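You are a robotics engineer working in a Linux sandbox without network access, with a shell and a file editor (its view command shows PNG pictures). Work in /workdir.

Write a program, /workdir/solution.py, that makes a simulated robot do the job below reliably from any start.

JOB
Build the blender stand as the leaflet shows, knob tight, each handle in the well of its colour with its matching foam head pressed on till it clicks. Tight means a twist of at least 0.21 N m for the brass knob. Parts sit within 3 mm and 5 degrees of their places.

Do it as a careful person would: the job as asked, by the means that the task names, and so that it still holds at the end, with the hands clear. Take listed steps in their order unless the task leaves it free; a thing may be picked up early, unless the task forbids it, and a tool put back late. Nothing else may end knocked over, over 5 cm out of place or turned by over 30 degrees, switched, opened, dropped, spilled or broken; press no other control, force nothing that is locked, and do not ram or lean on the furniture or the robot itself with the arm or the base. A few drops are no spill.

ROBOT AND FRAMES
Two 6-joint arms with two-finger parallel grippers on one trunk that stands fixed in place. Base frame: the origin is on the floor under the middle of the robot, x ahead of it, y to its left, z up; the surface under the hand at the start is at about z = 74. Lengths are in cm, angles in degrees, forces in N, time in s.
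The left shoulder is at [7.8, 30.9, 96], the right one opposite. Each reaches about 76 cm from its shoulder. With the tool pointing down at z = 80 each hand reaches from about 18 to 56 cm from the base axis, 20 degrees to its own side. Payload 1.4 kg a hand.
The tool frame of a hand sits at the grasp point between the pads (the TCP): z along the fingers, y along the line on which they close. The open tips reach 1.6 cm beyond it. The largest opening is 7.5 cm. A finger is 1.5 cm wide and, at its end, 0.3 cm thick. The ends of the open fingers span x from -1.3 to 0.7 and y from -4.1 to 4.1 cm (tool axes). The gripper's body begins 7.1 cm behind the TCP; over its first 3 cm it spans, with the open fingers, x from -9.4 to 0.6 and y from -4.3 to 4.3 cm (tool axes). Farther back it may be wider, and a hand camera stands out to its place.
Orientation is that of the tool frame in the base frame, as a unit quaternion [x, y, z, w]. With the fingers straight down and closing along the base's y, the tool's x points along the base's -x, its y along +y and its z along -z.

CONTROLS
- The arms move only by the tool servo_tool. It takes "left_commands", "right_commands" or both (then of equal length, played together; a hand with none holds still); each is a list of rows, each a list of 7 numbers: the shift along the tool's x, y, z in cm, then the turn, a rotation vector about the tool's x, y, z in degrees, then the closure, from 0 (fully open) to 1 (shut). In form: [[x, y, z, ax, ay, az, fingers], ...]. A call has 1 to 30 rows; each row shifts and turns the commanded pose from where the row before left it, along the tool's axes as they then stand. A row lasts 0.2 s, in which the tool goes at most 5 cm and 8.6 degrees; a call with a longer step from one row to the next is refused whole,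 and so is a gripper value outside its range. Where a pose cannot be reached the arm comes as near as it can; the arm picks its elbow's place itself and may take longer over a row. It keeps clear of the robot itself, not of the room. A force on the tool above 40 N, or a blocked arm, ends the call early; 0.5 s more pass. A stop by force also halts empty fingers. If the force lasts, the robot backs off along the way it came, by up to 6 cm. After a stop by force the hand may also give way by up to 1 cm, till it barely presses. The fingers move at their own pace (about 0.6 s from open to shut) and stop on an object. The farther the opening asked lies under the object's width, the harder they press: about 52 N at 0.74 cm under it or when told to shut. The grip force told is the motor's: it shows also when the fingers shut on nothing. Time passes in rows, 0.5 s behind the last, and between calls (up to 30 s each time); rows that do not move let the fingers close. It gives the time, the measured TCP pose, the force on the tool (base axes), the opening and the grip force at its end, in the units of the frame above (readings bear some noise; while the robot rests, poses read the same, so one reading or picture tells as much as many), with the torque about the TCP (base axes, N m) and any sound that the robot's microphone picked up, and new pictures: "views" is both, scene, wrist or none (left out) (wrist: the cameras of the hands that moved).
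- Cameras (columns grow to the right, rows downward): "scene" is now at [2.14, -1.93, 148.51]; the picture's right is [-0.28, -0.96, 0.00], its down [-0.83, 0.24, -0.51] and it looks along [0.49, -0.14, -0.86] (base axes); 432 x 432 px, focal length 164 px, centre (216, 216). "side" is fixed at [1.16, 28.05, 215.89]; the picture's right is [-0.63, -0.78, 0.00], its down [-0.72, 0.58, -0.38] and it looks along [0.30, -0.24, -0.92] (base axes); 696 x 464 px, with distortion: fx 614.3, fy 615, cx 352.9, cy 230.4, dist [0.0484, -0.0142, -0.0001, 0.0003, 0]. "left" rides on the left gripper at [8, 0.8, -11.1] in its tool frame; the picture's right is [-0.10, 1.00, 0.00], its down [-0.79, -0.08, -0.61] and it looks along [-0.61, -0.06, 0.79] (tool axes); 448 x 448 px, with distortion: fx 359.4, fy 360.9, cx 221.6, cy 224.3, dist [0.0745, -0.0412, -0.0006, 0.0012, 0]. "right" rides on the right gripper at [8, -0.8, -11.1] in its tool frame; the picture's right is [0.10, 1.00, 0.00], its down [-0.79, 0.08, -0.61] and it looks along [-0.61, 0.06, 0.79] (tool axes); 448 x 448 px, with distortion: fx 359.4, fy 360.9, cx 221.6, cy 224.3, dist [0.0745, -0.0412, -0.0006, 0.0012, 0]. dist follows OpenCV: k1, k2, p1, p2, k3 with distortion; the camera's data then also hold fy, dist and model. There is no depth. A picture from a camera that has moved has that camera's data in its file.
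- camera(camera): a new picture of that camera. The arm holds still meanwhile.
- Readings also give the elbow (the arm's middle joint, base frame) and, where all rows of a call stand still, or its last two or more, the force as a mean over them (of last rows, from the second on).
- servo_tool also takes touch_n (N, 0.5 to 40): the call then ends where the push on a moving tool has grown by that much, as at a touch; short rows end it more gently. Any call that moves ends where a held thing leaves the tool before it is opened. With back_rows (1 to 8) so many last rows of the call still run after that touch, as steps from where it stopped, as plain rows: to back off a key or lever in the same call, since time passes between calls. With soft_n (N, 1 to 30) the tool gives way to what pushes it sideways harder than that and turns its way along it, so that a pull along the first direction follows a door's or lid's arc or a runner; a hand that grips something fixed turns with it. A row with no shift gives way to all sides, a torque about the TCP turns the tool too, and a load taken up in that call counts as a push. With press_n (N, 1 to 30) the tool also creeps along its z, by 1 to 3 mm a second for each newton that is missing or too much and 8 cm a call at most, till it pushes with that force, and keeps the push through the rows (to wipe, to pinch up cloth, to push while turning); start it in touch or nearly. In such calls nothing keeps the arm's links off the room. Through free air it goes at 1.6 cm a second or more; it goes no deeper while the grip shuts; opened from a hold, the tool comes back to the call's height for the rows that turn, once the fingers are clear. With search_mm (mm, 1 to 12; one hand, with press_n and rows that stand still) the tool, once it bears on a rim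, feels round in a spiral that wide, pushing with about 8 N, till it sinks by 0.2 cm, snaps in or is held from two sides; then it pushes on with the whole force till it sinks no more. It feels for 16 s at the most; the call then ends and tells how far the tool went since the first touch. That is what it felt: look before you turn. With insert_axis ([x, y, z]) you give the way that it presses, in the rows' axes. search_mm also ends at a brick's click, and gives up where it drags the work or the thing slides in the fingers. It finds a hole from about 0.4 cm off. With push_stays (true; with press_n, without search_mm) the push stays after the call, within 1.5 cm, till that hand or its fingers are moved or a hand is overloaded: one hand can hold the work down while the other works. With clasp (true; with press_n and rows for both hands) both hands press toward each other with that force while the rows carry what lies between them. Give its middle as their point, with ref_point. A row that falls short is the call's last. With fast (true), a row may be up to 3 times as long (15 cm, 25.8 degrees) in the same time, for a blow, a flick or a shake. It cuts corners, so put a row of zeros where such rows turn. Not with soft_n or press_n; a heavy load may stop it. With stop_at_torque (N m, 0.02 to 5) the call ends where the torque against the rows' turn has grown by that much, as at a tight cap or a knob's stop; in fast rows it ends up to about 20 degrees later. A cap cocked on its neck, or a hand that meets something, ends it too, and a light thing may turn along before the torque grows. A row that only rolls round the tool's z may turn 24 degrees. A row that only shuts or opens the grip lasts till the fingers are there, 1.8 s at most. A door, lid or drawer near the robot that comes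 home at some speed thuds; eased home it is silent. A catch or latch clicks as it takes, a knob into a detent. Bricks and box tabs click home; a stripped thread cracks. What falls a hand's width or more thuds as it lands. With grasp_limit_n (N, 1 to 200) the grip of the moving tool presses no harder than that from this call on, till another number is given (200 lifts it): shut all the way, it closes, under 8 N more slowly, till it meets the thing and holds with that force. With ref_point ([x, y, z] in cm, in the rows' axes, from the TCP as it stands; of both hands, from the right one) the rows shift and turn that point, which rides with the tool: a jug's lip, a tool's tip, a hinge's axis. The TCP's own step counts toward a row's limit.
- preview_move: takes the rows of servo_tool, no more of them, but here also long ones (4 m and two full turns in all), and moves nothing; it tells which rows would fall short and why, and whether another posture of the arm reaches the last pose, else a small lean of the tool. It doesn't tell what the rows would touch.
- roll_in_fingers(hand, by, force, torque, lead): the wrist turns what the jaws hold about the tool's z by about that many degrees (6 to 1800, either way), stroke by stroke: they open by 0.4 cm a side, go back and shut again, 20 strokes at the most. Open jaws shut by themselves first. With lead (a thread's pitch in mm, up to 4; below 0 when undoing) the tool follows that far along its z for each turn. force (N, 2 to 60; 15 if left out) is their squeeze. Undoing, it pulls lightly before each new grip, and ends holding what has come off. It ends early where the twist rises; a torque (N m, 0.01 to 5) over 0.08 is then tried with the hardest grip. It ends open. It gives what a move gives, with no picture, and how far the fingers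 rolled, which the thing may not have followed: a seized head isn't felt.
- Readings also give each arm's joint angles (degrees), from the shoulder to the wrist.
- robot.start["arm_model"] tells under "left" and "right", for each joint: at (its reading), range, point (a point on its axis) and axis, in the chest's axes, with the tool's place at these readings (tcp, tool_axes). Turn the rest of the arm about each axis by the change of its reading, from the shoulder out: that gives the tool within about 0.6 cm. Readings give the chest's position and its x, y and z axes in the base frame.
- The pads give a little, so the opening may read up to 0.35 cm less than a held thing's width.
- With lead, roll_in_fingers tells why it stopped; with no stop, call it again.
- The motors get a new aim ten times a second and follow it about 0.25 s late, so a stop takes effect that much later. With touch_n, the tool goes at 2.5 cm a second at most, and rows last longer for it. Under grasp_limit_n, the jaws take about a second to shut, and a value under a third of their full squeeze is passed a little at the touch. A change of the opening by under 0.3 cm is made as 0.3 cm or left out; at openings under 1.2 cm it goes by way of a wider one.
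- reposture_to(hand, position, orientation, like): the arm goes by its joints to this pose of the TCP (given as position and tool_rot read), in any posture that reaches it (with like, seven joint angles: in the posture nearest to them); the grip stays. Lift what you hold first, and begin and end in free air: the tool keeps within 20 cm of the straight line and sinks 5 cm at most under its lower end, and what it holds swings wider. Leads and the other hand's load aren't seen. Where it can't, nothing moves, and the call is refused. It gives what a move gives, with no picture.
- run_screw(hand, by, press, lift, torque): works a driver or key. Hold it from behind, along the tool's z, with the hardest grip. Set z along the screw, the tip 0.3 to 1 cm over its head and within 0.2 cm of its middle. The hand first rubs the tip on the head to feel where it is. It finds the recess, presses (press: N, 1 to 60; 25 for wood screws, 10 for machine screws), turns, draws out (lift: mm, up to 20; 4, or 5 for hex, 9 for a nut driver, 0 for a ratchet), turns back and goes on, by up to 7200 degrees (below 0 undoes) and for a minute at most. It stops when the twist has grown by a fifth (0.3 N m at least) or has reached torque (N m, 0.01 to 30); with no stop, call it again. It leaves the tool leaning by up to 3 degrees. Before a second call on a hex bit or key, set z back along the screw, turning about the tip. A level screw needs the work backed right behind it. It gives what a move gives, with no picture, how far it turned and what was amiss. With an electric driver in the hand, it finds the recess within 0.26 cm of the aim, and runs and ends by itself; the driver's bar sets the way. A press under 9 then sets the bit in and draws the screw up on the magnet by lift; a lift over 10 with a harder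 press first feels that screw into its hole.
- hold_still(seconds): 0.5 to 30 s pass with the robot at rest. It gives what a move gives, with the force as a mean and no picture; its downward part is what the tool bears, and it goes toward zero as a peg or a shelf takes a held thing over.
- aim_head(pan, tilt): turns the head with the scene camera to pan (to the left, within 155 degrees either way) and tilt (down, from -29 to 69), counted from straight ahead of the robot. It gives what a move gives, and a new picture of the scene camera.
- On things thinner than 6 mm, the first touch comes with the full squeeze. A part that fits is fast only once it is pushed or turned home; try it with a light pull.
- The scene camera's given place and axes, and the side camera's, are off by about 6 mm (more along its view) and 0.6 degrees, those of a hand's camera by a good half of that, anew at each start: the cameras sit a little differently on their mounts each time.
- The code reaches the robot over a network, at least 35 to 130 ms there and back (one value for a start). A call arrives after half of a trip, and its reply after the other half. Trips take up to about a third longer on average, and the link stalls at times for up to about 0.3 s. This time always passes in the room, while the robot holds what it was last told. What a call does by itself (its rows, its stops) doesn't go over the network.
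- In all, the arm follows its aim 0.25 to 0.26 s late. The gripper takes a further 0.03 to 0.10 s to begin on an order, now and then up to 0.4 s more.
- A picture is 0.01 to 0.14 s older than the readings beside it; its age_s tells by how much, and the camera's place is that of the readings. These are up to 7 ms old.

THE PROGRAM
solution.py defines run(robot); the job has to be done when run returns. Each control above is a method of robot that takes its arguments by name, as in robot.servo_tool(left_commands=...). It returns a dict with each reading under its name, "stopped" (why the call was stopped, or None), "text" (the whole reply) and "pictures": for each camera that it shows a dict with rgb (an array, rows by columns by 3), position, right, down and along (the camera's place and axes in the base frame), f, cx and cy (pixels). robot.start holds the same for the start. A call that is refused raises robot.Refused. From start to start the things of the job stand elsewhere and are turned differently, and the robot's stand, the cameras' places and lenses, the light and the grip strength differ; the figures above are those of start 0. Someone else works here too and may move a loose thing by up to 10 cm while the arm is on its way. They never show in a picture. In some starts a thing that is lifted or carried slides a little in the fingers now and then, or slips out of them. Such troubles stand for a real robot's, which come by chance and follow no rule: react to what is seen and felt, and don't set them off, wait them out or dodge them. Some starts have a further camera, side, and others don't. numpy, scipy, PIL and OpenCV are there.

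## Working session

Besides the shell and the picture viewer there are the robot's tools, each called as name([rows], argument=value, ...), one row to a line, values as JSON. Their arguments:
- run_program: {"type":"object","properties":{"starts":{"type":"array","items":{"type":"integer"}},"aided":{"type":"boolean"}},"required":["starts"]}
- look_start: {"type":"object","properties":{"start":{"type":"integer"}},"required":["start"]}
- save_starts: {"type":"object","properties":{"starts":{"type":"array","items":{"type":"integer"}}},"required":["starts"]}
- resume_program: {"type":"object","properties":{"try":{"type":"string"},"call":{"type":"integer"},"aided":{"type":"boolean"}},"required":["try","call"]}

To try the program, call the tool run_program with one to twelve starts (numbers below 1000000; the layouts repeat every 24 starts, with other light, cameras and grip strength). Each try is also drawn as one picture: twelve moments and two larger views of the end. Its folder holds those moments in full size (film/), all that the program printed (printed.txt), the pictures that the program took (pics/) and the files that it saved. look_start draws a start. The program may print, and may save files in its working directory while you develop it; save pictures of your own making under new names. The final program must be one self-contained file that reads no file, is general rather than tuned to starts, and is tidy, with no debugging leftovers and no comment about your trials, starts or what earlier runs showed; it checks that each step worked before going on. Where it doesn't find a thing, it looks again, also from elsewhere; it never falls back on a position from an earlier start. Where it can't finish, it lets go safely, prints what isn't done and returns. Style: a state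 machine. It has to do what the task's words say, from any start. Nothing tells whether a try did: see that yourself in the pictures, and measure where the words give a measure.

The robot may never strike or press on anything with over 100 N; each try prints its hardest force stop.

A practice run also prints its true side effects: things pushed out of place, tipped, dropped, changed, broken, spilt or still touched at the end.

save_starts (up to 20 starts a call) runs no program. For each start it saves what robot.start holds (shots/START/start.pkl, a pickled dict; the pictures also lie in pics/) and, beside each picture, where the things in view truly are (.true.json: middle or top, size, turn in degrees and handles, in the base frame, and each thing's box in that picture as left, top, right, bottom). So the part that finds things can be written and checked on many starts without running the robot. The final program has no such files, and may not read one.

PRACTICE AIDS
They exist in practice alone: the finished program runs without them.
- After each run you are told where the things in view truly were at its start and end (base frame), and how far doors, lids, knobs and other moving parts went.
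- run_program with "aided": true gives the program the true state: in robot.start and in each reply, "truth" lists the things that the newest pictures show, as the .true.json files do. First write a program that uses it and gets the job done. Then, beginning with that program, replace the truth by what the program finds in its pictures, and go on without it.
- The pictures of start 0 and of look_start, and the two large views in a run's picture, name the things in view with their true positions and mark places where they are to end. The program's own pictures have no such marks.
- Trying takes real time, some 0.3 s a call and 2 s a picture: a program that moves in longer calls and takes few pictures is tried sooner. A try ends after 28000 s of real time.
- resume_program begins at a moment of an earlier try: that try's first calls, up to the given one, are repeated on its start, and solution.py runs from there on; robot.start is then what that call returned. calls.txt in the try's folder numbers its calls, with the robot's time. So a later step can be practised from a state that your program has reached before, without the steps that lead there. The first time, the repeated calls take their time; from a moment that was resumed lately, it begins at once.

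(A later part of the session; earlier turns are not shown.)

```bash
cd /workdir; cat src/i_plan.py
```

```text
# ---------------------------------------------------------------------------------------------- planning

TRAVEL_HEIGHT = 85.5  # above everything that stands loose on the table
SIGHT_ANGLE = 19.0  # from the tool's axis to the middle of what its camera sees past the fingers
GRID_STEP = 5
GRID = np.arange(-180.0, 180.0, GRID_STEP)
GRIPS = pose(rotation=attitude(GRID[None], GRID[:, None])) @ pose(-PAD)  # by tilt and yaw, about the pads' point
PICK_ROOM, RELEASE_ROOM, PICK_RISE = 1.8, 0.9, 5.0
RAKE = 4.5  # how far a part that is out of reach is drawn nearer
DETOUR = 6.0  # the cost of setting a part down and taking it anew
# pose is the part's; grip and aligned lie in its frame: the tool's pose, and its own once the fingers have shut
Pick = namedtuple("Pick", "cost arm pose grip aligned opening")


def excess(value, scale):
    return (np.maximum(value, 0) / scale) ** 2


def hidden(hiders, point, eyes, grow=0.3):
    """From which of some places a point is hidden."""
    return np.any([shape.hides(place, point, eyes, grow) for shape, place in hiders] + [np.zeros(len(eyes), bool)], 0)


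class Planner:
    """Chooses grips, viewpoints and ways that keep clear of what is on the table."""

    def __init__(self, rig, bench):
        self.rig, self.bench = rig, bench

    def room(self, arm, angles, skip=()):
        """The room that an arm has at each of some joint angles, and the height of its lowest point."""
        other = self.rig.other(arm)
        centres, radii = arm.body(angles)
        room = np.minimum(self.bench.clearance(centres, radii, skip), arm.own_room(angles, arm.balls()))
        for theirs, sizes in map(other.body, [other.angles, *other.claims]):
            apart = cdist(centres.reshape(-1, 3), theirs).reshape(len(centres), len(radii), -1) - radii[:, None] - sizes
            apart -= np.where((radii[:, None] == LINK) & (sizes == LINK), 4, 1.5)
            room = np.minimum(room, apart.min((1, 2)))
        return room, (centres[..., 2] - radii).min(1)

    def exits(self, arm, tool):
        """Straight ways from a pose up into free air, each with its cost."""
        home, out = -arm.outward(tool[:3, 3]), []
        least = min(1.0, arm.kinematics.solve(tool)[1] - 0.3)
        for rise, back in itertools.product((0, 3, 6, 9, 13, 17), (0, 4, 10)):
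            angles, margin = arm.line(tool, shifted(tool, rise * Z + back * home))
            if margin > min(least, -0.6):
                room, lowest = self.room(arm, angles)
                if room.min() > min(room[0] - 0.2, 1.0) and room[-1] > 1.2:
                    cost = rise + 1.5 * back + 4 * max(TRAVEL_HEIGHT - lowest[-1], 0) + 15 * (margin < least)
                    out.append((cost, angles, lowest[-1]))
        return out

    def departures(self, arm):
        """The same from where an arm is. If it is hemmed in, it goes straight up as far as it can."""
        lines = [arm.line(arm.tool, shifted(arm.tool, rise * Z)) for rise in (12, 9, 6, 3, 1)]
        angles = max(lines, key=lambda line: min(line[1], -0.6))[0]
        return self.exits(arm, arm.tool) or [(0, angles, self.room(arm, angles)[1][-1])]

    def route(self, arm, goal):
        """Three stretches of joint angles to a pose: up, across and down."""
        pairs = sorted(itertools.product(self.departures(arm), self.exits(arm, goal)),
                       key=lambda pair: pair[0][0] + pair[1][0])
        high = arm.kinematics.solve(pose([34, 18 * SIDE[arm.hand], 102], attitude(-15 * SIDE[arm.hand], 25)))[0]
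        for via in ([], [high]):
            for (_, up, first), (_, down, last) in pairs[:10] + pairs[10::6]:
                across = arm.spread([up[-1], *via, down[-1]], 1.5, 4)
                room, lowest = self.room(arm, across)
                if room.min() > min(room[0] - 0.1, 1.2) and lowest.min() > min(first, last, TRAVEL_HEIGHT) - 0.7:
                    return up, across, down[::-1]
        raise Trouble(f"no free way for the {arm.hand} arm")

    def viewpoints(self, arm, point, distance, slope, yaw_cost=lambda yaws: 0, hiders=(), also=()):
        """Tool poses from which an arm's camera sees a point, the best first, each with its cost.

        The slope is that of the line of sight from straight down. Points named by also had better be unhidden too.
        """
        yaws, slopes, distances = (a.ravel() for a in np.meshgrid(
            np.arange(-150.0, 151, 7.5), np.arange(0.0, 81, 5), distance + np.array([-3, 0, 3, 6, 10, 15, 22])))
        rotations = attitude(yaws, slopes - SIGHT_ANGLE)
        reach = arm.mount[:3, 3] + distances[:, None] * (about(Y, -SIGHT_ANGLE) @ Z)
        tools = pose(point - (rotations @ reach[..., None])[..., 0], rotations)
        angles, margins = arm.kinematics.solve(tools)
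        costs = (((slopes - slope) / 12) ** 2 + ((distances - distance) / 5) ** 2 + yaw_cost(yaws)
                 + excess(12 - margins, 8) + (angles[:, 4] / 70) ** 2 + (angles[:, 5] / 90) ** 2)
        order = np.flatnonzero(margins > 3)
        order, out = order[np.argsort(costs[order])], []
        for first in range(0, len(order), 120):
            batch = order[first:first + 120]
            room, lowest = self.room(arm, angles[batch])
            eyes = (tools[batch] @ arm.mount)[:, :3, 3]
            extra = 10 * hidden(hiders, point, eyes) + sum(2 * hidden(hiders, spot, eyes) for spot in also)
            out += [(cost, tools[i]) for i, cost, ok in
                    zip(batch, costs[batch] + extra, (room > 2.2) & (lowest > TRAVEL_HEIGHT - 3)) if ok]
            if out and min(cost for cost, _ in out) < costs[batch[-1]]:
                break
        return sorted(out, key=lambda option: option[0])

    def hold_costs(self, arm, tools, opening, rise, skip):
        """What it costs to come down by rise into each of some tool poses; infinite where it can't be done."""
        angles, margins = arm.kinematics.solve(tools)
        margins = np.minimum(margins, arm.kinematics.solve(shifted(tools, rise * Z))[1])
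        costs, ok = np.full(margins.shape, np.inf), (margins > 1) & (tools[..., 2, 2] < 0.05)
        if ok.any():
            balls = hand_balls(opening)
            room = self.bench.clearance(apply(tools[ok], balls[:, :3]), balls[:, 3], skip)
            room = np.minimum(room, arm.own_room(angles[ok], balls) - 1)
            tilts = np.degrees(np.arccos(-tools[ok][:, 2, 2].clip(-1, 1)))
            costs[ok] = np.where(room > 0, excess(0.9 - room, 0.35) + excess(14 - margins[ok], 7)
                                 + excess(abs(tilts - 22) - 8, 25) + (angles[ok][:, 4] / 45) ** 2
                                 + (angles[ok][:, 5] / 75) ** 2, np.inf)
        return costs

    def pick_costs(self, arm, part, tools, opening):
        """The same for tool poses that take a part, which the hand's camera had better see before."""
        skip = (part.name, *part.mates) if self.bench.over_seat(part, part.pose) else (part.name,)
        costs = self.hold_costs(arm, tools, opening, PICK_RISE, skip)
        ok = costs < 4 * DETOUR
        if ok.any():
            eyes = (tools[ok] @ arm.mount)[:, :3, 3] + PICK_RISE * Z
            costs[ok] += 2.5 * hidden(self.bench.hiders((*skip, "post")), apply(part.pose, part.grip * Z), eyes, 0.5)
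        return costs

    def seat_costs(self, arm, part, tools):
        """The same for tool poses that hold a part in its seat, whose mouth the hand's camera had better see."""
        drops, skip = part.drop(tools[..., 2, 2]), (part.name, *part.mates)
        costs = excess(drops, 1.5) + self.hold_costs(arm, shifted(tools, drops[..., None] * Z), part.width + RELEASE_ROOM,
                                                     part.entry + 1, skip)
        ok = costs < 3 * DETOUR
        if part.kind in ("handle", "head") and ok.any():
            mouth, eyes = self.bench.seat(part)[:3, 3] + part.entry * Z, (tools[ok] @ arm.mount)[:, :3, 3] + part.entry * Z
            near = [(other.shape, other.pose) for other in self.bench.parts.values()
                    if other.seated and other.name not in (*skip, "disc", "spacer")]
            slopes, tilts = np.degrees(np.arccos([unit(eyes - mouth)[:, 2], -tools[ok][:, 2, 2].clip(-1, 1)]))
            costs[ok] += 1.5 * hidden(near, mouth, eyes, 0.6)
            costs[ok] += (excess(50 - slopes, 8) + excess(tilts - 42, 5)) * (part.kind == "head")
        return costs

    def seat_table(self, arm, part):
        """The cost of seating a part for each grip on it."""
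        table = self.seat_costs(arm, part, self.bench.seat(part) @ pose(part.grip * Z) @ GRIPS)
        if part.square:
            return np.tile(table.reshape(len(GRID), 4, -1).min(1), 4)
        return table.min(1, keepdims=True) + 0 * GRID

    def free_spots(self, part):
        """Some free places on the mat in easy reach."""
        points = self.bench.level(MAT_TOP + 0.5)[::3, ::3].reshape(-1, 3)
        points = points[self.bench.within_mat(points) > part.radius + 1.5]
        rooms = self.bench.clearance(points[:, None], np.zeros(1), (part.name,), False)
        spots = []
        for middle in ([33, 0], [33, 17], [33, -17]):
            costs = np.linalg.norm(points[:, :2] - middle, axis=1) + 3 * np.maximum(part.radius + 5 - rooms, 0)
            for _ in range(3):
                for spot in spots:
                    costs[np.linalg.norm(points - spot, axis=1) < 4.5] = np.inf
                costs[rooms < part.radius + 1] = np.inf
                if np.isfinite(costs.min()):
                    spots.append(points[costs.argmin()])
        return [np.r_[spot[:2], MAT_TOP] for spot in spots]

    def detours(self, part):
        """For each arm the ways to set a part down, as (spot, slope of its axis, costs by grip tilt and yaw)."""
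        arms, out = self.rig.arms, {arm: [] for arm in self.rig.arms}
        onward = {arm: self.seat_table(arm, part).min(1) for arm in arms}
        spots = self.free_spots(part)
        standing, lying = (DETOUR + 4, DETOUR + 1) if part.kind == "handle" else (DETOUR, 2 * DETOUR)

        def tables(spot, height):
            return {arm: self.hold_costs(arm, pose(spot + height * Z) @ GRIPS, part.width + PICK_ROOM, PICK_RISE,
                                         (part.name,)) for arm in arms}

        def sloped(table, slope):
            return np.roll(table, slope // GRID_STEP, 0)

        for spot in spots:
            table = tables(spot, part.grip)
            after = standing + min((table[arm].min(1) + onward[arm]).min() for arm in arms)
            for arm, lean in itertools.product(arms, range(-part.lean, part.lean + 1, GRID_STEP)):
                out[arm].append((spot, lean, sloped(table[arm], lean) + after + (lean / 10) ** 2))
        if part.name == "disc":
            return out
        onward = {arm: np.min([onward[arm]] + [costs.min(1) for _, _, costs in out[arm]], 0) for arm in arms}
        for spot in spots[::2]:
            table = tables(spot, part.radius)
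            after = lying + np.min([np.roll((sloped(table[arm], slope) + onward[arm][:, None]).min(0), half)
                                    for arm in arms for slope, half in ((90, 0), (-90, len(GRID) // 2))], 0)
            for arm, slope in itertools.product(arms, (80, 90, 100, -80, -90, -100)):
                out[arm].append((spot, slope, sloped(table[arm], slope) + np.roll(after, (slope < 0) * len(GRID) // 2)
                                 + (abs(slope) != 90)))
        return out

    def takes(self, part):
        """The ways to take a part, each with tables of grips and costs. Shutting fingers turn a lying tube their way."""
        skews = (0, -20, 20, -40, 40) if part.reversible and slope_of(part.pose) > 60 else (0,)
        for arm, stance, skew in itertools.product(self.rig.arms, part.stances(), skews):
            aligned = inverse(stance) @ pose(part.middle, about(Z, skew)) @ pose(-part.middle) @ stance
            grips = aligned @ pose(part.grip * Z) @ GRIPS
            opening = abs(about(Z, skew)[0, :2]) @ [part.width, part.height] + PICK_ROOM
            costs = self.pick_costs(arm, part, stance @ grips, opening) + abs(skew) / 5
            yield Pick(costs, arm, stance, grips, aligned, opening)

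    def pick(self, part, aside=False):
        """The best way to take a part, or None: so that it can be seated at once, or else set down for a better grip."""
        takes = list(self.takes(part))

        def best(onward):
            totals, take = min(((take.cost + onward[take.arm], take) for take in takes), key=lambda pair: pair[0].min())
            return take._replace(cost=totals.min(), grip=take.grip.reshape(-1, 4, 4)[totals.argmin()])

        choice = best({arm: self.seat_table(arm, part) if part.keyed and not aside else np.inf for arm in self.rig.arms})
        if choice.cost > DETOUR + 3:
            onward = {arm: np.min([np.full(len(GRID), np.inf)] + [table.min(1) for _, _, table in ways], 0)[:, None]
                      for arm, ways in self.detours(part).items()}
            choice = min(choice, best(onward), key=lambda option: option.cost)
        return choice if np.isfinite(choice.cost) else None

    def rake(self, part):
        """The best way to lay the side of a finger on a part, its tip well behind the top, and draw it nearer, or None."""
        options, top = [], np.r_[part.middle[:2], part.pose[2, 3] + part.depth(-part.pose[:3, 2])]
        for arm in self.rig.arms:
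            outward = arm.outward(top)
            yaws, tilts, rolls, beyond = (a.ravel() for a in np.meshgrid(
                heading(outward) + np.arange(-30, 31, 10), np.arange(30, 71, 2.5), (-90, 90), (1.0, 1.3, 1.6)))
            tips = top + beyond[:, None] * (about(Z, yaws) @ X)
            tools = pose(tips, attitude(yaws, tilts) @ about(Z, rolls)) @ pose(-FINGERTIP)
            costs = 10 * (1.6 - beyond) + sum(
                self.hold_costs(arm, shifted(tools, -back * outward - 0.5 * Z), 0, PICK_RISE, (part.name,))
                for back in (0, RAKE / 2, RAKE))
            options.append(Pick(costs.min(), arm, part.pose, inverse(part.pose) @ tools[costs.argmin()], pose(), 0))
        choice = min(options, key=lambda option: option.cost)
        return choice if np.isfinite(choice.cost) else None

    def pick_if(self, part, changes):
        """The best way to take a part if some others had other poses."""
        poses = {other: other.pose for other in changes}
        try:
            for other, place in changes.items():
                other.pose = place
            return self.pick(part)
        finally:
            for other, place in poses.items():
                other.pose = place

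    def blocker(self, part):
        """The loose part that has to be moved before another can be taken, or None."""
        options = []
        for other in self.bench.parts.values():
            if other is not part and other.pose is not None and not other.seated:
                freed = np.linalg.norm(other.middle - part.middle) < 16 and self.pick_if(part, {other: None})
                taken = freed and self.pick(other, True)
                if taken:
                    options.append((freed.cost + taken.cost, other))
        return min(options, key=lambda option: option[0])[1] if options else None

    def shut_in(self, part):
        """Whether the growing stand will be so much in the way of a part that it is better moved now."""
        if part.pose is None or self.bench.local(part.middle)[0] < 0:
            return False
        others = [other for other in self.bench.parts.values() if other is not part]
        stand = {other: self.bench.seat(other) for other in others if other.step <= part.step}
        later = self.pick_if(part, stand)
        if later and later.cost < DETOUR + 3:
            return False
        now = self.pick(part, True)
        if now is None:
            return later is None and self.pick_if(part, {**dict.fromkeys(others), **stand}) is None
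        return later is None or later.cost > now.cost + 3

    def put(self, arm, aside=False):
        """Where to take the part in a hand: its pose there, and whether that is its seat."""
        part, held = arm.load
        places = self.bench.seat(part) @ pose(rotation=about(Z, GRID[::90 // GRID_STEP] if part.square else GRID))
        costs = self.seat_costs(arm, part, places @ inverse(held))
        best = costs.min() if part.keyed and not aside else np.inf, places[costs.argmin()], True
        if best[0] > DETOUR + 2:
            tilt = math.degrees(math.atan2(-held[0, 2], -held[2, 2]))
            row = round((tilt + 180) / GRID_STEP) % len(GRID)
            spin = about(Z, -heading(held[1, :3]) + 90)
            for spot, slope, table in self.detours(part)[arm]:
                if table[row].min() < best[0]:
                    rotation = about(Z, GRID[table[row].argmin()]) @ about(Y, slope) @ spin
                    foot = spot - rotation[:, 2] * [1, 1, 0] * part.grip + part.depth(rotation[:, 2]) * Z
                    best = table[row].min(), pose(foot, rotation), False
        if not np.isfinite(best[0]):
            raise Trouble(f"no way to put the {part.name} down")
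        return best[1:]
```

```bash
cd /workdir; cat src/j_scout.py src/j_seat.py
```

```text
# ---------------------------------------------------------------------------------------------- looking around

# places to look at, in the plate's frame on an arm's own side: x, y, distance, slope of the view, its turn outward
SURVEY = ((-17, 12, 38, 20, 0), (-17, 32, 38, 20, 0), (-4, 34, 36, 25, 20), (10, 34, 36, 35, 0), (10, 16, 34, 35, 0),
          (-6, 18, 36, 25, 30))
ROUND_THE_PLATE = ((0, 0, 30, 25, 0), (0, 0, 30, 35, 45), (0, 0, 32, 60, 35), (0, 0, 30, 55, 0), (0, 0, 32, 60, -35),
                   (0, 0, 30, 35, -50))


def parking(arm):
    return pose([26, 45 * SIDE[arm.hand], 103], attitude(30 * SIDE[arm.hand], 10))


def facing(yaw, scale):
    """A cost for the yaws of a camera that should face one way."""
    return lambda yaws: (wrap(yaws - yaw) / scale) ** 2


def across(yaw):
    """A cost for the yaws of a camera that should look across a direction, from either side."""
    return lambda yaws: excess(abs(abs(wrap(yaws - yaw)) - 90) - 15, 18)


class Scout:
    """Moves the arms through free air, and finds things with their cameras."""

    def __init__(self, rig, bench, planner):
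        self.rig, self.bench, self.planner = rig, bench, planner

    def go(self, arm, goal, pace=3.0, rest=2):
        up, across, down = self.planner.route(arm, goal)
        self.rig.follow(arm, [*up[1:], *across[1:], *down[1:]], pace, rest)

    def park(self, arm):
        if np.linalg.norm(step_to(arm.tool, parking(arm))) > 5:
            self.go(arm, parking(arm), rest=0)

    def viewpoint(self, arm, *wish):
        options = self.planner.viewpoints(arm, *wish)
        if not options:
            raise Trouble(f"no place for the {arm.hand} camera")
        return options[0][1]

    def look_at(self, arm, *wish):
        self.go(arm, self.viewpoint(arm, *wish), rest=1)
        return self.rig.look(arm)[0]

    def nearest_arm(self, point):
        return min(self.rig.arms, key=lambda arm: np.linalg.norm(arm.kinematics.root - point))

    def sweep(self, stops):
        """Pictures of places beside the plate, from one arm after the other."""
        shots = []
        for arm in self.rig.arms:
            self.park(self.rig.other(arm))
            for x, y, distance, slope, aside in stops:
                point = apply(self.bench.plate, [x, y * SIDE[arm.hand], 0])
                yaw = heading(point - arm.kinematics.root) + aside * SIDE[arm.hand]
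                self.go(arm, self.viewpoint(arm, point, distance, slope, facing(yaw, 20)), rest=1)
                picture = self.rig.pictures(arm)[0]
                shots.append(Shot(arm, arm.read - arm.lag, arm.gap, picture))
        return shots

    def inspect(self, part, rough):
        """Two close looks at where a part should be. Gives its fitted pose, or None if it isn't there."""
        bench, point = self.bench, apply(rough, part.height / 2 * Z)
        arm, hiders = self.nearest_arm(point), bench.hiders((part.name, "post"))
        self.park(self.rig.other(arm))
        distance = 20 + part.radius + 0.7 * part.height
        views = [self.look_at(arm, point, distance, 10, lambda yaws: 0, hiders)]
        first, along = heading(point - views[0].eye), heading(rough[:3, 2])

        def yaw_cost(yaws):
            if part.square and slope_of(rough) > 30:
                return (wrap(yaws - along, 180) / 20) ** 2
            return excess(45 - abs(wrap(yaws - first)), 20)

        views.append(self.look_at(arm, point, distance, 50, yaw_cost, hiders))
        clean = views if part.material == "white" and bench.floor(point) > MAT_TOP else unexplained(bench, views, part)
        options = [(0, rough[:3, 3], rough[:3, 2]), polish(bench, clean, part, rough[:3, 3], rough[:3, 2], (0.3, 0.25, 0.15)),
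                   search_at(bench, clean, part, point, [0])]

        def weighed(option):
            found = measure(bench, views, part, pose(option[1], swing(Z, option[2])))
            score = likeness(clean, part, found.pose[None, :3, 3], found.pose[None, :3, 2])[0]
            return found.share + score - 0.1 * (slope_of(found.pose) > 1), found, score

        fits = [weighed(option) for option in options]
        if max(merit for merit, _, _ in fits) < 1.65:
            fits += [weighed(search_at(bench, clean, part, point, [slope])) for slope in slopes_of(part)]
            top = apply(max(fits, key=lambda option: option[0])[1].pose, part.grip * Z)
            fits.append(weighed(search_at(bench, clean, part, top, [0])))
        _, found, score = max(fits, key=lambda option: option[0])
        log("inspect", part.name, found.pose[:3, 3], "slope", slope_of(found.pose), "yaw", heading(found.pose[:3, 0]), "share", found.share, found.count, "like", score, [slope_of(f.pose) for m, f, s in fits], [m for m, f, s in fits])  # dev
        show("inspect", views, part.shape, found.pose)  # dev
        at_seat = bench.over_seat(part, found.pose)
        lowest = bench.seat(part)[2, 3] - 0.6 if at_seat else bench.floor(found.pose[:3, 3], -2) - 1
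        doubtful = part.reversible and not at_seat and found.share + score < 1.55 and not bore_seen(views, part, found.pose)
        if doubtful or found.pose[2, 3] - part.depth(found.pose[:3, 2]) < lowest:
            return None
        return found.pose if found.share > 0.5 and found.count >= 25 and score > max(0.4, 1.1 - found.share) else None

    def anchored(self, views, point, hiders=()):
        """Some pictures, set right by the stand near a point, and how many pixels each may still be off."""
        follow_stand(self.bench, views, hiders)
        slack = [UNANCHORED] * len(views)
        for whole, least in ((False, 45), (True, 15)):
            if UNANCHORED in slack:
                sights, stand = stand_in(self.bench, views, hiders, whole)
                slack = [anchor(sight, stand, self.bench.plate, point, least) if pixels == UNANCHORED else pixels
                         for sight, pixels in zip(sights, slack)]
        return views, slack

    def witness(self, part):
        """Whether a part is seen in its seat from the side, by one hand's camera or else by the other's."""
        point = apply(self.bench.seat(part), part.grip * Z)
        hiders = self.bench.hiders((part.name, *part.mates))
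        for arm in sorted(self.rig.arms, key=lambda arm: np.linalg.norm(arm.kinematics.root - point)):
            self.park(self.rig.other(arm))
            self.go(arm, self.viewpoint(arm, point, 28, 62, lambda yaws: 0, hiders))
            if confirm(self.bench, *self.anchored(self.rig.look(arm), point), part):
                return True
        return False

    def hunt(self, part, near):
        """Looks for a part round a place, then on the whole table. Gives its fitted pose, or None."""
        seat = self.bench.seat(part)
        for rise in (0.3, part.entry) if near is not None and np.hypot(*(near - seat[:3, 3])[:2]) < 3 else ():
            found = self.inspect(part, shifted(seat, rise * Z))
            if found is not None:
                return found
        if near is not None:
            arm = self.nearest_arm(near)
            self.park(self.rig.other(arm))
            ahead = heading(near - arm.kinematics.root)
            views = [self.look_at(arm, np.r_[near[:2], MAT_TOP], 42, 25, facing(ahead + aside, 25)) for aside in (-45, 0, 45)]
            found = self.verify(part, views, near, 2)
            if found is not None:
                return found
        return self.verify(part, [view_of(shot) for shot in self.sweep(SURVEY + ROUND_THE_PLATE[:1])], None, 4)

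    def verify(self, part, views, near, count):
        """Inspects the likeliest places of a part in some pictures."""
        tried = []
        for score, rough in search(self.bench, unexplained(self.bench, views, part), part, near):
            if score > 0.3 and len(tried) < count and all(np.linalg.norm(rough[:3, 3] - spot) > 2 for spot in tried):
                log("seek", score, rough[:3, 3], slope_of(rough))  # dev
                tried.append(rough[:3, 3])
                found = self.inspect(part, rough)
                if found is not None:
                    return found
        return None


# ---------------------------------------------------------------------------------------------- putting a part in

FLEX = 0.022  # cm that the hand gives, unseen by the joints, for each newton
WELL_MOUTH = 0.7  # how high above its seat a handle stands if it misses its well
PITCH, TIGHT = 0.1, 0.35  # of the stud: cm a turn, and the twist in N m to which the knob is turned
PECKS = ((0, 0, 0), (0, 0, 0), (1, 0, 0), (-1, 0, 0), (0, 1, 2), (0, -1, -2), (0, 0, 0), (1.4, 1, -3), (-1.4, 1, 3),
         (1.4, -1, 3), (-1.4, -1, -3))  # where to try a mouth: ahead, to the left (in steps of PECK) and twisted
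PECK = 0.12


class Fitter:
    """Guides the part in one hand into its place, while the other hand's camera looks on."""

    def __init__(self, scout, arm, place):
        self.scout, self.rig, self.bench, self.arm = scout, scout.rig, scout.bench, arm
        self.part, self.aside, self.on_plate = arm.load.part, pose(), inverse(scout.bench.plate) @ place

    @property
    def place(self):
        return self.bench.plate @ self.on_plate

    def tool_for(self, rise):
        """The tool's pose that holds the part so high above its place."""
        return shifted(self.place @ self.aside, rise * Z) @ inverse(self.arm.load.pose)

    def rise(self):
        return (self.arm.tool @ self.arm.load.pose)[2, 3] - self.place[2, 3] + FLEX * max(self.arm.force[2] - 2, 0)

    def call_observer(self):
        """Brings the other hand's camera to look at the mouth of the place, across this hand's line of sight."""
        arm, part = self.arm, self.part
        observer, mouth = self.rig.other(arm), self.place[:3, 3] + part.entry * Z
        ahead = heading(mouth - (arm.tool @ arm.mount)[:3, 3])
        hiders = hand_shapes(self.tool_for(part.entry), arm.gap) + self.bench.hiders(("post", *part.mates))
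        arm.claims = [arm.angles_for(self.tool_for(rise)) for rise in (-0.5, part.entry / 2, part.entry + 4)]
        try:
            viewpoint = self.scout.viewpoint(observer, mouth, 27, 68, across(ahead), hiders,
                                             [mouth + 0.8 * Z, *(mouth + ring(1.2, 0.3, 4))])
        finally:
            arm.claims = []
        log("observer", wrap(heading(mouth - (viewpoint @ observer.mount)[:3, 3]) - ahead), (viewpoint @ observer.mount)[:3, 3] - mouth)  # dev
        self.scout.go(observer, viewpoint)

    def sight(self):
        """Looks at the held part and the stand, and notes how the part is held. Gives the part's fit."""
        arm, part, bench = self.arm, self.part, self.bench
        held, planned = (part.shape, arm.tool @ arm.load.pose), self.tool_for(0)
        views, slack = self.scout.anchored(self.rig.look(arm, self.rig.other(arm)), self.place[:3, 3] + part.entry * Z, [held])
        if part.kind == "handle":
            self.find_hole(views, slack, held)
        elif part.kind == "head":
            self.find_pin(views, slack, held)
        was = arm.tool @ arm.load.pose  # dev
        found = measure_held(bench, arm, views, [0.3, 0.3, 0.3, 1.5, 3, 1.5], slack)
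        show("sight", views, part.shape, found.pose, bench.hiders())  # dev
        log("  sight: change", step_to(was, found.pose), "share", found.share, found.count, "at", step_to(self.place, found.pose), slack)  # dev
        change = step_to(planned, self.tool_for(0))
        shift, angle = np.linalg.norm(change[:3]), np.linalg.norm(change[3:])
        cramped = angle > 3 and not np.isfinite(self.scout.planner.seat_costs(arm, part, self.tool_for(0)[None])[0])
        if shift > 1.8 or angle > 12 or cramped:
            raise Trouble(f"the {part.name} or the stand has shifted")
        return found

    def find_hole(self, views, slack, held):
        """A handle's place lies between its well and the hole in the disc, which has some play on the post."""
        bench, disc = self.bench, self.bench.parts["disc"]
        sights = [(view, hiders + [held]) for view, hiders in sights_of(bench, views, disc)]
        found = fit(sights, disc.shape, disc.pose, disc.pose, [0.03, 0.03, 0.03, 0.1, 0.1, 1], (5, 3, 2), slack)
        if found.share > 0.5:
            disc.pose = found.pose
        holes = apply(inverse(bench.plate) @ disc.pose, [well(colour) for colour in COLOURS])
        self.on_plate[:2, 3] = (self.part.seat + holes[cdist(holes, [self.part.seat]).argmin()])[:2] / 2

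    def find_pin(self, views, slack, held):
        """A head's place is on its handle, which may lean a little in its well."""
        bench, handle = self.bench, self.bench.parts[self.part.mates[0]]
        sights = [(view, hiders + [held]) for view, hiders in sights_of(bench, views, handle)]
        found = refit(sights, handle.shape, handle.pose, bench.seat(handle), [0.05, 0.05, 0.1, 1.5, 1.5, 0.01], slack)
        log("  handle", step_to(bench.seat(handle), found.pose)[:5], found.share, found.count)  # dev
        if found.share < 0.35:
            raise Trouble(f"the {handle.name} isn't seen in its well")
        handle.pose, top = found.pose, apply(found.pose, COLLAR_TOP * Z)
        self.on_plate[:3, 3] = np.minimum(apply(inverse(bench.plate), top), [np.inf, np.inf, self.part.seat[2] + 0.2])

    def lower(self, rise, step, limit=np.inf, learn=0.3):
        """Lowers the part in steps to a height above its place; tells whether it got there without pushing too hard."""
        arm, start, foot = self.arm, self.rise(), self.arm.load.pose[:3, 3]
        for height in np.linspace(start, rise, math.ceil(abs(start - rise) / step) + 1)[1:]:
            self.rig.steer(arm, self.tool_for(height), foot, 0)
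            log("   to %.2f" % height, step_to(shifted(self.place, height * Z), arm.tool @ arm.load.pose), "F", arm.force, "T", arm.torque, "rise", self.rise())  # dev
            if arm.force[2] > limit:
                return False
            if arm.force[2] < 4:
                arm.learn(self.tool_for(height), foot, learn)
        return True

    def touch_down(self):
        if self.lower(min(self.rise(), 1.2), 0.6, 14):
            self.lower(-0.9, 0.3, 6)

    def pecks(self, mouth):
        """Lifts the part clear of a mouth for one try after the other, each after a new look and a little aside."""
        ahead = about(Z, heading(self.place[:3, 3] - self.arm.kinematics.root) - heading(self.place[:3, 0]))
        for count, (x, y, twist) in enumerate(PECKS):
            self.aside = pose(ahead @ [x * PECK, y * PECK, 0], about(Z, twist * self.part.square))
            if count:
                log("  PECK", count)  # dev
                self.lower(mouth + 0.8, 0.6)
                self.sight()
            yield count
        raise Trouble(f"the {self.part.name} doesn't go into its place")

    def enter(self, mouth, depth, limit):
        """Takes the part from above a mouth to a depth in it."""
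        for _ in self.pecks(mouth):
            if self.rise() > mouth - depth and self.lower(mouth + 0.3, 0.3, limit):
                self.lower(mouth - depth - 0.6, 0.25, limit)
            if self.rise() < mouth - depth:
                break
        self.aside = pose(self.aside[:3, 3] / 2)

    def slide_on(self):
        """Takes a part with a square bore down the post."""
        self.enter(POST_TOP - self.part.seat[2], 0.7, 11)
        drop = self.part.drop(self.arm.tool[2, 2])
        self.lower(drop if drop else -0.3, 0.6, 12, 0.15)

    def sink(self):
        """Takes a handle through its hole in the disc and into its well."""
        self.enter(self.part.entry, 0.7, 7)
        self.lower(min(self.rise(), WELL_MOUTH + 0.7), 0.6, 9, 0.15)
        self.enter(WELL_MOUTH, 0.27, 7)
        self.lower(-0.5, 0.3, 6)

    def press_on(self):
        """Sets a head on its pin and presses it home."""
        arm, part = self.arm, self.part
        for count in self.pecks(part.entry):
            if self.lower(min(self.rise(), part.entry + 0.3), 0.3, 6):
                self.lower(-0.4, 0.2, 5)
            unloaded = arm.aim
            try:
                self.press(10 + count / 2)
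                if count > 2 and not part.fast and arm.force[2] > 25:
                    seen = self.sight().pose
                    part.fast = (abs(step_to(self.place, seen)[:5]) < [0.25, 0.25, 0.15, 6, 6]).all()
            finally:
                self.rig.play(arm, arm.spread([arm.aim, unloaded], 0.4, 2))
            if part.fast:
                return

    def press(self, gentle):
        """Presses a head till it clicks. It would tip over on the pin's end, so there the push stays gentle."""
        arm, base, checked = self.arm, self.arm.aim, False
        for force in range(4, 52, 4):
            if self.part.fast or arm.force[2] > 30 or arm.force[2] > gentle and self.rise() > 0.45 and not checked:
                return
            if arm.force[2] > gentle + 2 and not checked:
                checked = True
                if self.looks_off():
                    return
            self.rig.play(arm, [base + arm.push(force, arm.angles)])
            log("   press", force, step_to(self.place, arm.tool @ arm.load.pose), "F", arm.force, "gap", arm.gap, "rise", self.rise())  # dev

    def looks_off(self):
        """Whether a head under a push is seen to bear on the end of its pin. If the pictures don't tell, its height does."""
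        felt = self.rise()
        try:
            found = self.sight()
        except Trouble:
            return felt > 0.2
        miss = step_to(self.place, found.pose)
        return miss[2] > 0.4 or np.hypot(*miss[:2]) > 0.2 if found.count > 20 else felt > 0.2


class Turner:
    """Turns the knob on its stud, stroke by stroke."""

    def __init__(self, rig, planner, arm, tool):
        self.rig, self.arm, self.part = rig, arm, planner.bench.parts["knob"]
        self.axis, self.tool, self.yaw, self.turned = planner.bench.seat(self.part)[:3, 3], tool, 0.0, 0.0
        self.drags = [0.1]  # the twist that the joints' friction feigns
        yaws = np.arange(-60.0, 61, 5)
        tools = self.tools(yaws)
        free = planner.hold_costs(arm, tools, self.part.width + RELEASE_ROOM, 0, ("knob", *self.part.mates)) < 7
        blocked = np.r_[-65, yaws[~free & (yaws != 0)], 65]
        self.end, self.start = blocked[blocked < 0].max() + 5, blocked[blocked > 0].min() - 5
        log("  turner", self.start, self.end)  # dev
        if self.start - self.end < 10:
            raise Trouble("no room to turn the knob")

    def tools(self, yaws):
        return pose(self.axis - self.turned / 360 * PITCH * Z, about(Z, yaws)) @ pose(-self.axis) @ self.tool

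    def twist(self):
        """The torque about the stud against the hand's turn."""
        return (self.arm.torque + np.cross((self.arm.tool[:3, 3] - self.axis) / 100, self.arm.force))[2]

    def swing(self, yaw, step, force=0, **options):
        """Turns the hand about the stud. Pressing down with a force keeps the stand from turning along."""
        arm, yaws = self.arm, np.linspace(self.yaw, yaw, math.ceil(abs(yaw - self.yaw) / step) + 2)[1:]
        knots = arm.spread([arm.angles, *arm.kinematics.solve(self.tools(yaws))[0]], 1.0, step)
        aims = [aim + arm.push(force, angles) for aim, angles in zip([arm.aim] + arm.aims_for(knots[1:]), knots)]
        try:
            if force:
                self.rig.play(arm, aims[:1], 0)
            self.rig.play(arm, aims[1:], **options)
        finally:
            self.yaw = turn_of(arm.tool[:3, :3] @ self.tool[:3, :3].T)[2]

    def regrip(self, force):
        self.rig.play(self.arm, self.arm.aims_for(self.arm.angles_for(self.tools(self.yaw))[None]), 0)
        self.rig.grip(self.arm, self.part.width + RELEASE_ROOM, rows=1)
        self.swing(self.start, 7)
        self.arm.learn(self.tools(self.start), PAD, 0.3)
        self.rig.steer(self.arm, self.tools(self.start))
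        self.rig.grip(self.arm, 0, force, rows=1)
        if not self.part.fills(self.arm.gap):
            raise Trouble("the fingers missed the knob")

    def stroke(self):
        """Turns on till the stroke ends; tells whether the twist has grown before that."""
        start, stopped = self.yaw, False
        try:
            self.swing(self.end, 6, 12, stop_at_torque=0.16)
            self.drags.append(self.twist())
        except Stopped as stop:
            if "torque" not in str(stop):
                raise
            stopped = True
        self.turned += start - self.yaw
        self.part.fast = self.part.fast or self.turned > 180
        log("  stroke", self.turned, stopped, "twist", self.twist(), "F", self.arm.force, "miss", step_to(self.tools(self.yaw), self.arm.tool), "gap", self.arm.gap)  # dev
        return stopped

    def wring(self):
        """Turns on by small steps while pressing hard; tells whether the knob has got tight."""
        arm, press, drag, twists = self.arm, self.arm.push(26, self.arm.angles), max(np.median(self.drags), 0.1), [0]
        self.rig.play(arm, [arm.aim + press * share for share in (0.4, 0.7, 1)])
        for yaw in np.arange(self.yaw, max(self.end, self.yaw - 26), -0.7):
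            aim, = arm.aims_for(arm.angles_for(self.tools(yaw))[None])
            self.rig.play(arm, [aim + press])
            twists.append(self.twist() - drag)
            if min(twists[-2:]) > TIGHT:
                break
        log("  wring", twists, "drag", drag, "F", arm.force, "turned", self.yaw - turn_of(arm.tool[:3, :3] @ self.tool[:3, :3].T)[2], "miss", step_to(self.tools(yaw), arm.tool))  # dev
        self.rig.play(arm, [aim + press / 2, aim])
        self.yaw = yaw
        return min(twists[-2:]) > TIGHT or np.median(twists[-9:]) > 0.8 * TIGHT

    def tighten(self):
        """Runs the knob down with a light grip, and makes it tight with the hardest."""
        self.rig.grip(self.arm, 0, LIGHT_GRIP, rows=1)
        for _ in range(math.ceil(9 * 360 / (self.start - self.end)) + 8):
            if self.stroke():
                self.regrip(FULL_GRIP)
                if self.wring():
                    return
            self.regrip(LIGHT_GRIP)
        raise Trouble("the knob doesn't get tight")
```

```bash
cd /workdir; cat src/k_job.py
```

```text
# ---------------------------------------------------------------------------------------------- the job

PATIENCE = 11  # troubles and detours with one part before it is given up


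class Job:
    """The state machine. Each state is a method that returns the next one."""

    def __init__(self, robot):
        self.robot, self.rig = robot, Rig(robot)
        self.bench = self.planner = self.scout = None
        self.part = self.choice = self.arm = self.fitter = None
        self.aside, self.shut_in = False, []  # whether the part is only to be set down elsewhere; others that are
        self.regrip = False  # whether the part is to be set down and taken anew
        self.troubles, self.reviews = Counter(), 0

    def run(self):
        state = self.survey
        while state:
            log("--", state.__name__, self.part.name if self.part else "")  # dev
            try:
                state = state()
            except (Trouble, ArithmeticError, ValueError, LookupError, cv2.error) as trouble:
                print(f"Trouble: {trouble}.")
                if not isinstance(trouble, Trouble): log("CRASH", traceback.format_exc())  # dev
                self.troubles[self.part] += 1
                state = self.recover if self.troubles[self.part] < PATIENCE + 3 else self.finish

    # ------------------------------------------------------------------ finding things

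    def survey(self):
        """Finds the plate, calibrates the arms on it and maps the table."""
        for arm in self.rig.arms:
            self.rig.follow(arm, [arm.kinematics.solve(parking(arm))[0]], rest=0)
        for pan, tilt in ((0, 55), (-20, 45), (20, 45), (0, 65)):
            picture = self.robot.aim_head(pan=pan, tilt=tilt)["pictures"]["scene"]
            rough, score = spot_plate(View(picture, white_balance([picture])), (25, -35), (75, 35), "faint ")
            if score > 4.2:
                break
        else:
            raise Trouble("the base plate is nowhere to be seen")
        bench = self.bench = Bench(rough)
        self.planner = Planner(self.rig, bench)
        self.scout = Scout(self.rig, bench, self.planner)
        shots = self.scout.sweep(SURVEY + ROUND_THE_PLATE)
        for arm in self.rig.arms:
            arm.gain = white_balance([shot.picture for shot in shots if shot.arm is arm])
        sightings = [(shot, *seen) for shot in shots for seen in [sight_plate(shot, rough)] if seen]
        if min(sum(shot.arm is arm for shot, _, _ in sightings) for arm in self.rig.arms) < 4:
            raise Trouble("the hands' cameras don't see enough of the base plate")
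        bench.frame = bench.plate = calibrate(self.rig.arms, sightings, rough)
        log("plate", self.bench.plate[:3, 3], heading(self.bench.plate[:3, 0]), len(sightings), [a.offsets for a in self.rig.arms])  # dev
        take_stock(bench, [view_of(shot) for shot in shots])
        self.shut_in = [part for part in bench.parts.values() if self.planner.shut_in(part)]
        log("shut in", [part.name for part in self.shut_in])  # dev
        return self.choose

    def choose(self):
        """The next part of the leaflet's first open step: far seats first, and what gave much trouble last."""
        todo = [part for part in self.bench.parts.values() if not part.seated]
        if not todo:
            return self.review
        self.shut_in = [part for part in self.shut_in if self.troubles[part] < 5]
        part = min(self.shut_in or todo, key=lambda p: (p.step, self.troubles[p] > 5, -self.bench.seat(p)[0, 3]))
        self.part, self.aside, self.regrip, self.fitter = part, bool(self.shut_in), False, None
        if self.part.name in SKIP: self.part.seated = True; return self.choose  # dev
        if self.part.kind == STOP: return None  # dev
        return self.locate if self.troubles[part] < PATIENCE else self.finish

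    def locate(self):
        """Takes a close look at the part. After trouble with a head, its bare handle is looked at too."""
        part, bench = self.part, self.bench
        self.rig.head = part if part.kind == "head" else None
        found = None if part.pose is None else self.scout.inspect(part, part.pose)
        if found is None:
            part.lose()
            found = self.scout.hunt(part, part.last_seen)
        if found is None:
            self.troubles[part] += 1
            raise Trouble(f"the {part.name} is nowhere to be seen")
        part.pose, part.keyed = found, not part.square or slope_of(found) < 25
        bench.allow_for(part)
        if part.kind == "head" and self.troubles[part] and not bench.over_seat(part, found):
            handle = bench.parts[part.mates[0]]
            if handle.seated and not self.scout.witness(handle):
                handle.seated = False
                return self.choose
        return self.plan

    def plan(self):
        """Chooses the arm and the grip. With none, what is in the way is moved first, or the part is drawn nearer."""
        self.choice = self.planner.pick(self.part, self.aside)
        blocker = None if self.choice else self.planner.blocker(self.part)
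        if blocker:
            self.troubles[self.part] += 1
            self.part, self.aside = blocker, True
            return self.locate
        self.choice = self.choice or self.planner.rake(self.part)
        if self.choice is None:
            raise Trouble(f"no way to take the {self.part.name}")
        return self.approach

    # ------------------------------------------------------------------ taking a part

    def approach(self):
        part, choice = self.part, self.choice
        arm, part.pose = choice.arm, choice.pose
        self.arm = arm
        log("pick", arm.hand, "cost", choice.cost, "angles", arm.kinematics.solve(choice.pose @ choice.grip)[0], "tilt", angle_between((choice.pose @ choice.grip)[:3, 2], -Z))  # dev
        self.scout.park(self.rig.other(arm))
        self.rig.grip(arm, choice.opening, rows=0)
        self.scout.go(arm, shifted(part.pose @ choice.grip, PICK_RISE * Z))
        views = self.rig.look(arm)
        found = track(self.bench, views, part, part.pose, pose(part.middle), [0.4, 0.4, 0.3, 1.5, 1.5, 1.5],
                      [1.5, 1.5, 0.7, 4, 4, 4])
        log("hover", found.pose[:3, 3] - part.pose[:3, 3], "share", found.share, found.count)  # dev
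        show("hover", views, part.shape, found.pose)  # dev
        if found.share > 0.45 and found.count >= 15:
            part.pose = found.pose
        elif not hidden(self.bench.hiders((part.name, "post")), apply(part.pose, part.grip * Z), views[0].eye[None], 0.5)[0]:
            raise Trouble(f"the {part.name} isn't where it was")
        return self.descend

    def descend(self):
        part, arm, rig, tool = self.part, self.arm, self.rig, self.part.pose @ self.choice.grip
        rig.straight(arm, shifted(tool, 2.8 * Z))
        rig.settle(arm, shifted(tool, 2.8 * Z))
        for rise in (2, 1.2, 0.6):
            rig.steer(arm, shifted(tool, rise * Z))
            if arm.force[2] > 9:
                rig.straight(arm, shifted(arm.tool, 3 * Z))
                raise Trouble(f"the hand met something on its way to the {part.name}")
        return self.grasp if self.choice.opening else self.draw_nearer

    def draw_nearer(self):
        """Presses lightly on the part with the shut fingertips and pulls it toward the shoulder."""
        part, arm, rig = self.part, self.arm, self.rig
        pull, unloaded = -RAKE * arm.outward(part.middle), arm.force[2]
        for depth in np.arange(-0.3, 1.3, 0.3):
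            tool = shifted(part.pose @ self.choice.grip, -depth * Z)
            rig.steer(arm, tool, learn=0.3 * (depth < 0))
            log("  rake", depth, "miss", arm.tool[:3, 3] - tool[:3, 3], "F", arm.force)  # dev
            if arm.force[2] > unloaded + 4.5 or arm.tool[2, 3] - tool[2, 3] > 0.35:
                break
        part.pose = shifted(part.pose, pull)
        self.troubles[part] += 1
        rig.follow(arm, arm.line(tool, shifted(tool, pull))[0], 0.4, rest=1)
        log("  raked", arm.tool[:3, 3] - tool[:3, 3], "F", arm.force)  # dev
        rig.straight(arm, shifted(tool, pull + PICK_RISE * Z))
        rig.grip(arm, part.width + PICK_ROOM)
        return self.choose

    def grasp(self):
        part, arm, rig = self.part, self.arm, self.rig
        place, tool = part.pose, part.pose @ self.choice.grip
        rig.steer(arm, tool)
        before = arm.tool  # dev
        rig.grip(arm, 0)
        log("grasp: miss", step_to(before, tool), "gap", arm.gap, "of", part.width, "force", arm.force, "moved", step_to(before, arm.tool), "sag", arm.sag)  # dev
        if not part.fills(arm.gap):
            raise Trouble(f"the fingers missed the {part.name}")
        arm.load = Load(part, inverse(arm.tool) @ place @ self.choice.aligned)
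        part.lose()
        if self.bench.over_seat(part, place):
            seat = self.bench.seat(part)
            spin = heading(place[:3, 0]) - heading(seat[:3, 0])
            self.fitter = Fitter(self.scout, arm, seat @ pose(rotation=about(Z, spin - wrap(spin, 90) * part.square)))
            return self.align
        rig.straight(arm, shifted(arm.tool, PICK_RISE * Z))
        return self.heft

    def heft(self):
        """Sees how the part lies in the fingers."""
        views = self.rig.look(self.arm)
        was = self.arm.tool @ self.arm.load.pose  # dev
        found = measure_held(self.bench, self.arm, views, [0.15, 0.15, 0.15, 2, 3, 2])
        log("held", step_to(was, found.pose), "share", found.share, found.count, "gap", self.arm.gap)  # dev
        show("held", views, self.part.shape, found.pose)  # dev
        return self.carry

    def carry(self):
        part, arm = self.part, self.arm
        place, to_seat = self.planner.put(arm, self.aside or self.regrip)
        fitter = Fitter(self.scout, arm, place)
        log("put", to_seat, place[:3, 3], "slope", slope_of(place), "angles", arm.kinematics.solve(fitter.tool_for(0))[0], "tilt", angle_between(fitter.tool_for(0)[:3, 2], -Z))  # dev
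        self.scout.park(self.rig.other(arm))
        self.scout.go(arm, fitter.tool_for(part.entry + 2 if to_seat else 4), pace=2.0)
        self.fitter = fitter
        return self.align if to_seat else self.set_down

    def set_down(self):
        """Puts the part on the mat, to take it anew."""
        self.fitter.touch_down()
        self.part.pose = self.arm.tool @ self.arm.load.pose
        self.let_go(PICK_RISE)
        self.troubles[self.part] += 1
        self.shut_in = [part for part in self.shut_in if part is not self.part]
        return self.choose

    # ------------------------------------------------------------------ putting it in

    def align(self):
        part, fitter = self.part, self.fitter
        fitter.call_observer()
        for rise in (1.4, 0.5):
            if fitter.rise() > part.entry + rise:
                fitter.lower(part.entry + rise, 0.3, 12)
            fitter.sight()
        return {"knob": self.screw_on, "head": self.press_on}.get(part.kind, self.insert)

    def insert(self):
        if self.part.square:
            self.fitter.slide_on()
        else:
            self.fitter.sink()
        return self.release

    def screw_on(self):
        fitter = self.fitter
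        fitter.enter(self.part.entry, 0.35, 5)
        fitter.aside = pose()
        self.scout.park(self.rig.other(self.arm))
        Turner(self.rig, self.planner, self.arm, fitter.tool_for(fitter.rise() - 0.1)).tighten()
        return self.release

    def press_on(self):
        self.fitter.press_on()
        return self.release

    def let_go(self, rise):
        self.open(self.arm)
        self.rig.straight(self.arm, shifted(self.arm.tool, rise * Z))

    def release(self):
        part = self.part
        top = STUD_TOP - part.seat[2] if part.square else part.height
        rise, part.pose = self.fitter.rise(), self.fitter.place
        self.let_go(max(top + 1.8 - part.grip - rise, 2))
        return self.check

    def check(self):
        part = self.part
        views, slack = self.scout.anchored(self.rig.look(*self.rig.arms), apply(part.pose, part.grip * Z))
        part.seated = confirm(self.bench, views, slack, part) or self.scout.witness(part)
        if not part.seated:
            raise Trouble(f"the {part.name} isn't in its place")
        twist = wrap(heading(part.pose[:3, 0]) - heading(self.bench.plate[:3, 0]), 90)
        if part.kind == "disc" and abs(twist) > 1.1 + 0.2 * self.troubles[part]:
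            part.seated = False
            raise Trouble("the holes of the disc aren't right over the wells")
        return self.choose

    # ------------------------------------------------------------------ troubles and the end

    def recover(self):
        """Goes on with a part that is still in the hand, or sets it down for a new grip; else starts that part anew.

        What is fast is let go where it is, and so is a head low on its pin, which would take its handle along.
        """
        part, arm, fitter = self.part, self.arm, self.fitter
        if part is None:
            return self.survey
        if arm is None:
            return self.choose
        self.fitter, low = None, arm.tool
        stuck = part.kind == "head" and arm.load is not None and fitter is not None and fitter.rise() < 0.3
        if arm.load is not None and part.fills(arm.gap) and not (part.fast or stuck):
            self.rig.straight(arm, shifted(low, max(part.entry + 2 - fitter.rise() if fitter else 0, 1) * Z))
            if not part.fast:
                self.regrip = self.troubles[part] % 2 == 0 or self.troubles[part] >= PATIENCE
                return self.carry if self.aside or self.regrip else self.heft
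            self.rig.straight(arm, low)
        if arm.load is not None and (part.fast or stuck):
            clicked = part.fast and part.kind == "head"
            part.pose = self.bench.seat(part) if clicked else arm.tool @ arm.load.pose
            self.let_go(3)
            return self.check if clicked else self.choose
        if arm.load is not None:
            part.last_seen = apply(arm.tool, PAD)
        self.open(arm)
        return self.choose

    def review(self):
        """Looks the finished stand over from both sides. The heads vouch for what lies under them."""
        self.reviews += 1
        views, middle = [], self.bench.plate[:3, 3] + 7 * Z
        for arm in self.rig.arms:
            self.scout.park(self.rig.other(arm))
            for aside in (-35, 35):
                views.append(self.scout.look_at(arm, middle, 34, 62, facing(heading(middle - arm.kinematics.root) + aside, 15)))
        views, slack = self.scout.anchored(views, middle)
        for part in self.bench.parts.values():
            if part.kind == "head":
                part.seated = confirm(self.bench, views, slack, part) or self.scout.witness(part)
        done = all(part.seated for part in self.bench.parts.values())
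        return self.finish if done or self.reviews > 2 else self.choose

    def finish(self):
        """Sets down what is still held, takes both hands clear and tells how things stand."""
        for arm, step in itertools.product(self.rig.arms, (self.unload, self.open, self.scout.park)) if self.scout else ():
            try:
                step(arm)
            except Trouble as trouble:
                print(f"Trouble: {trouble}.")
        undone = [part.name for part in (self.bench.parts if self.bench else all_parts()).values() if not part.seated]
        print(f"Not done: {', '.join(undone)}." if undone else "The stand is built.")

    def unload(self, arm):
        if arm.load is not None and not arm.load.part.fast:
            held = arm.tool @ arm.load.pose
            height = held[2, 3] - arm.load.part.depth(held[:3, 2]) - self.bench.floor(held[:3, 3])
            Fitter(self.scout, arm, shifted(held, -height * Z)).touch_down()

    def open(self, arm):
        arm.load = None
        if arm.closure == 1:
            opening = max(arm.gap, self.part.width) + RELEASE_ROOM
            try:
                self.rig.grip(arm, opening)
            except Stopped:  # a jolt as the part comes free halts the fingers
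                self.rig.grip(arm, opening)


def run(robot):
    Job(robot).run()
```

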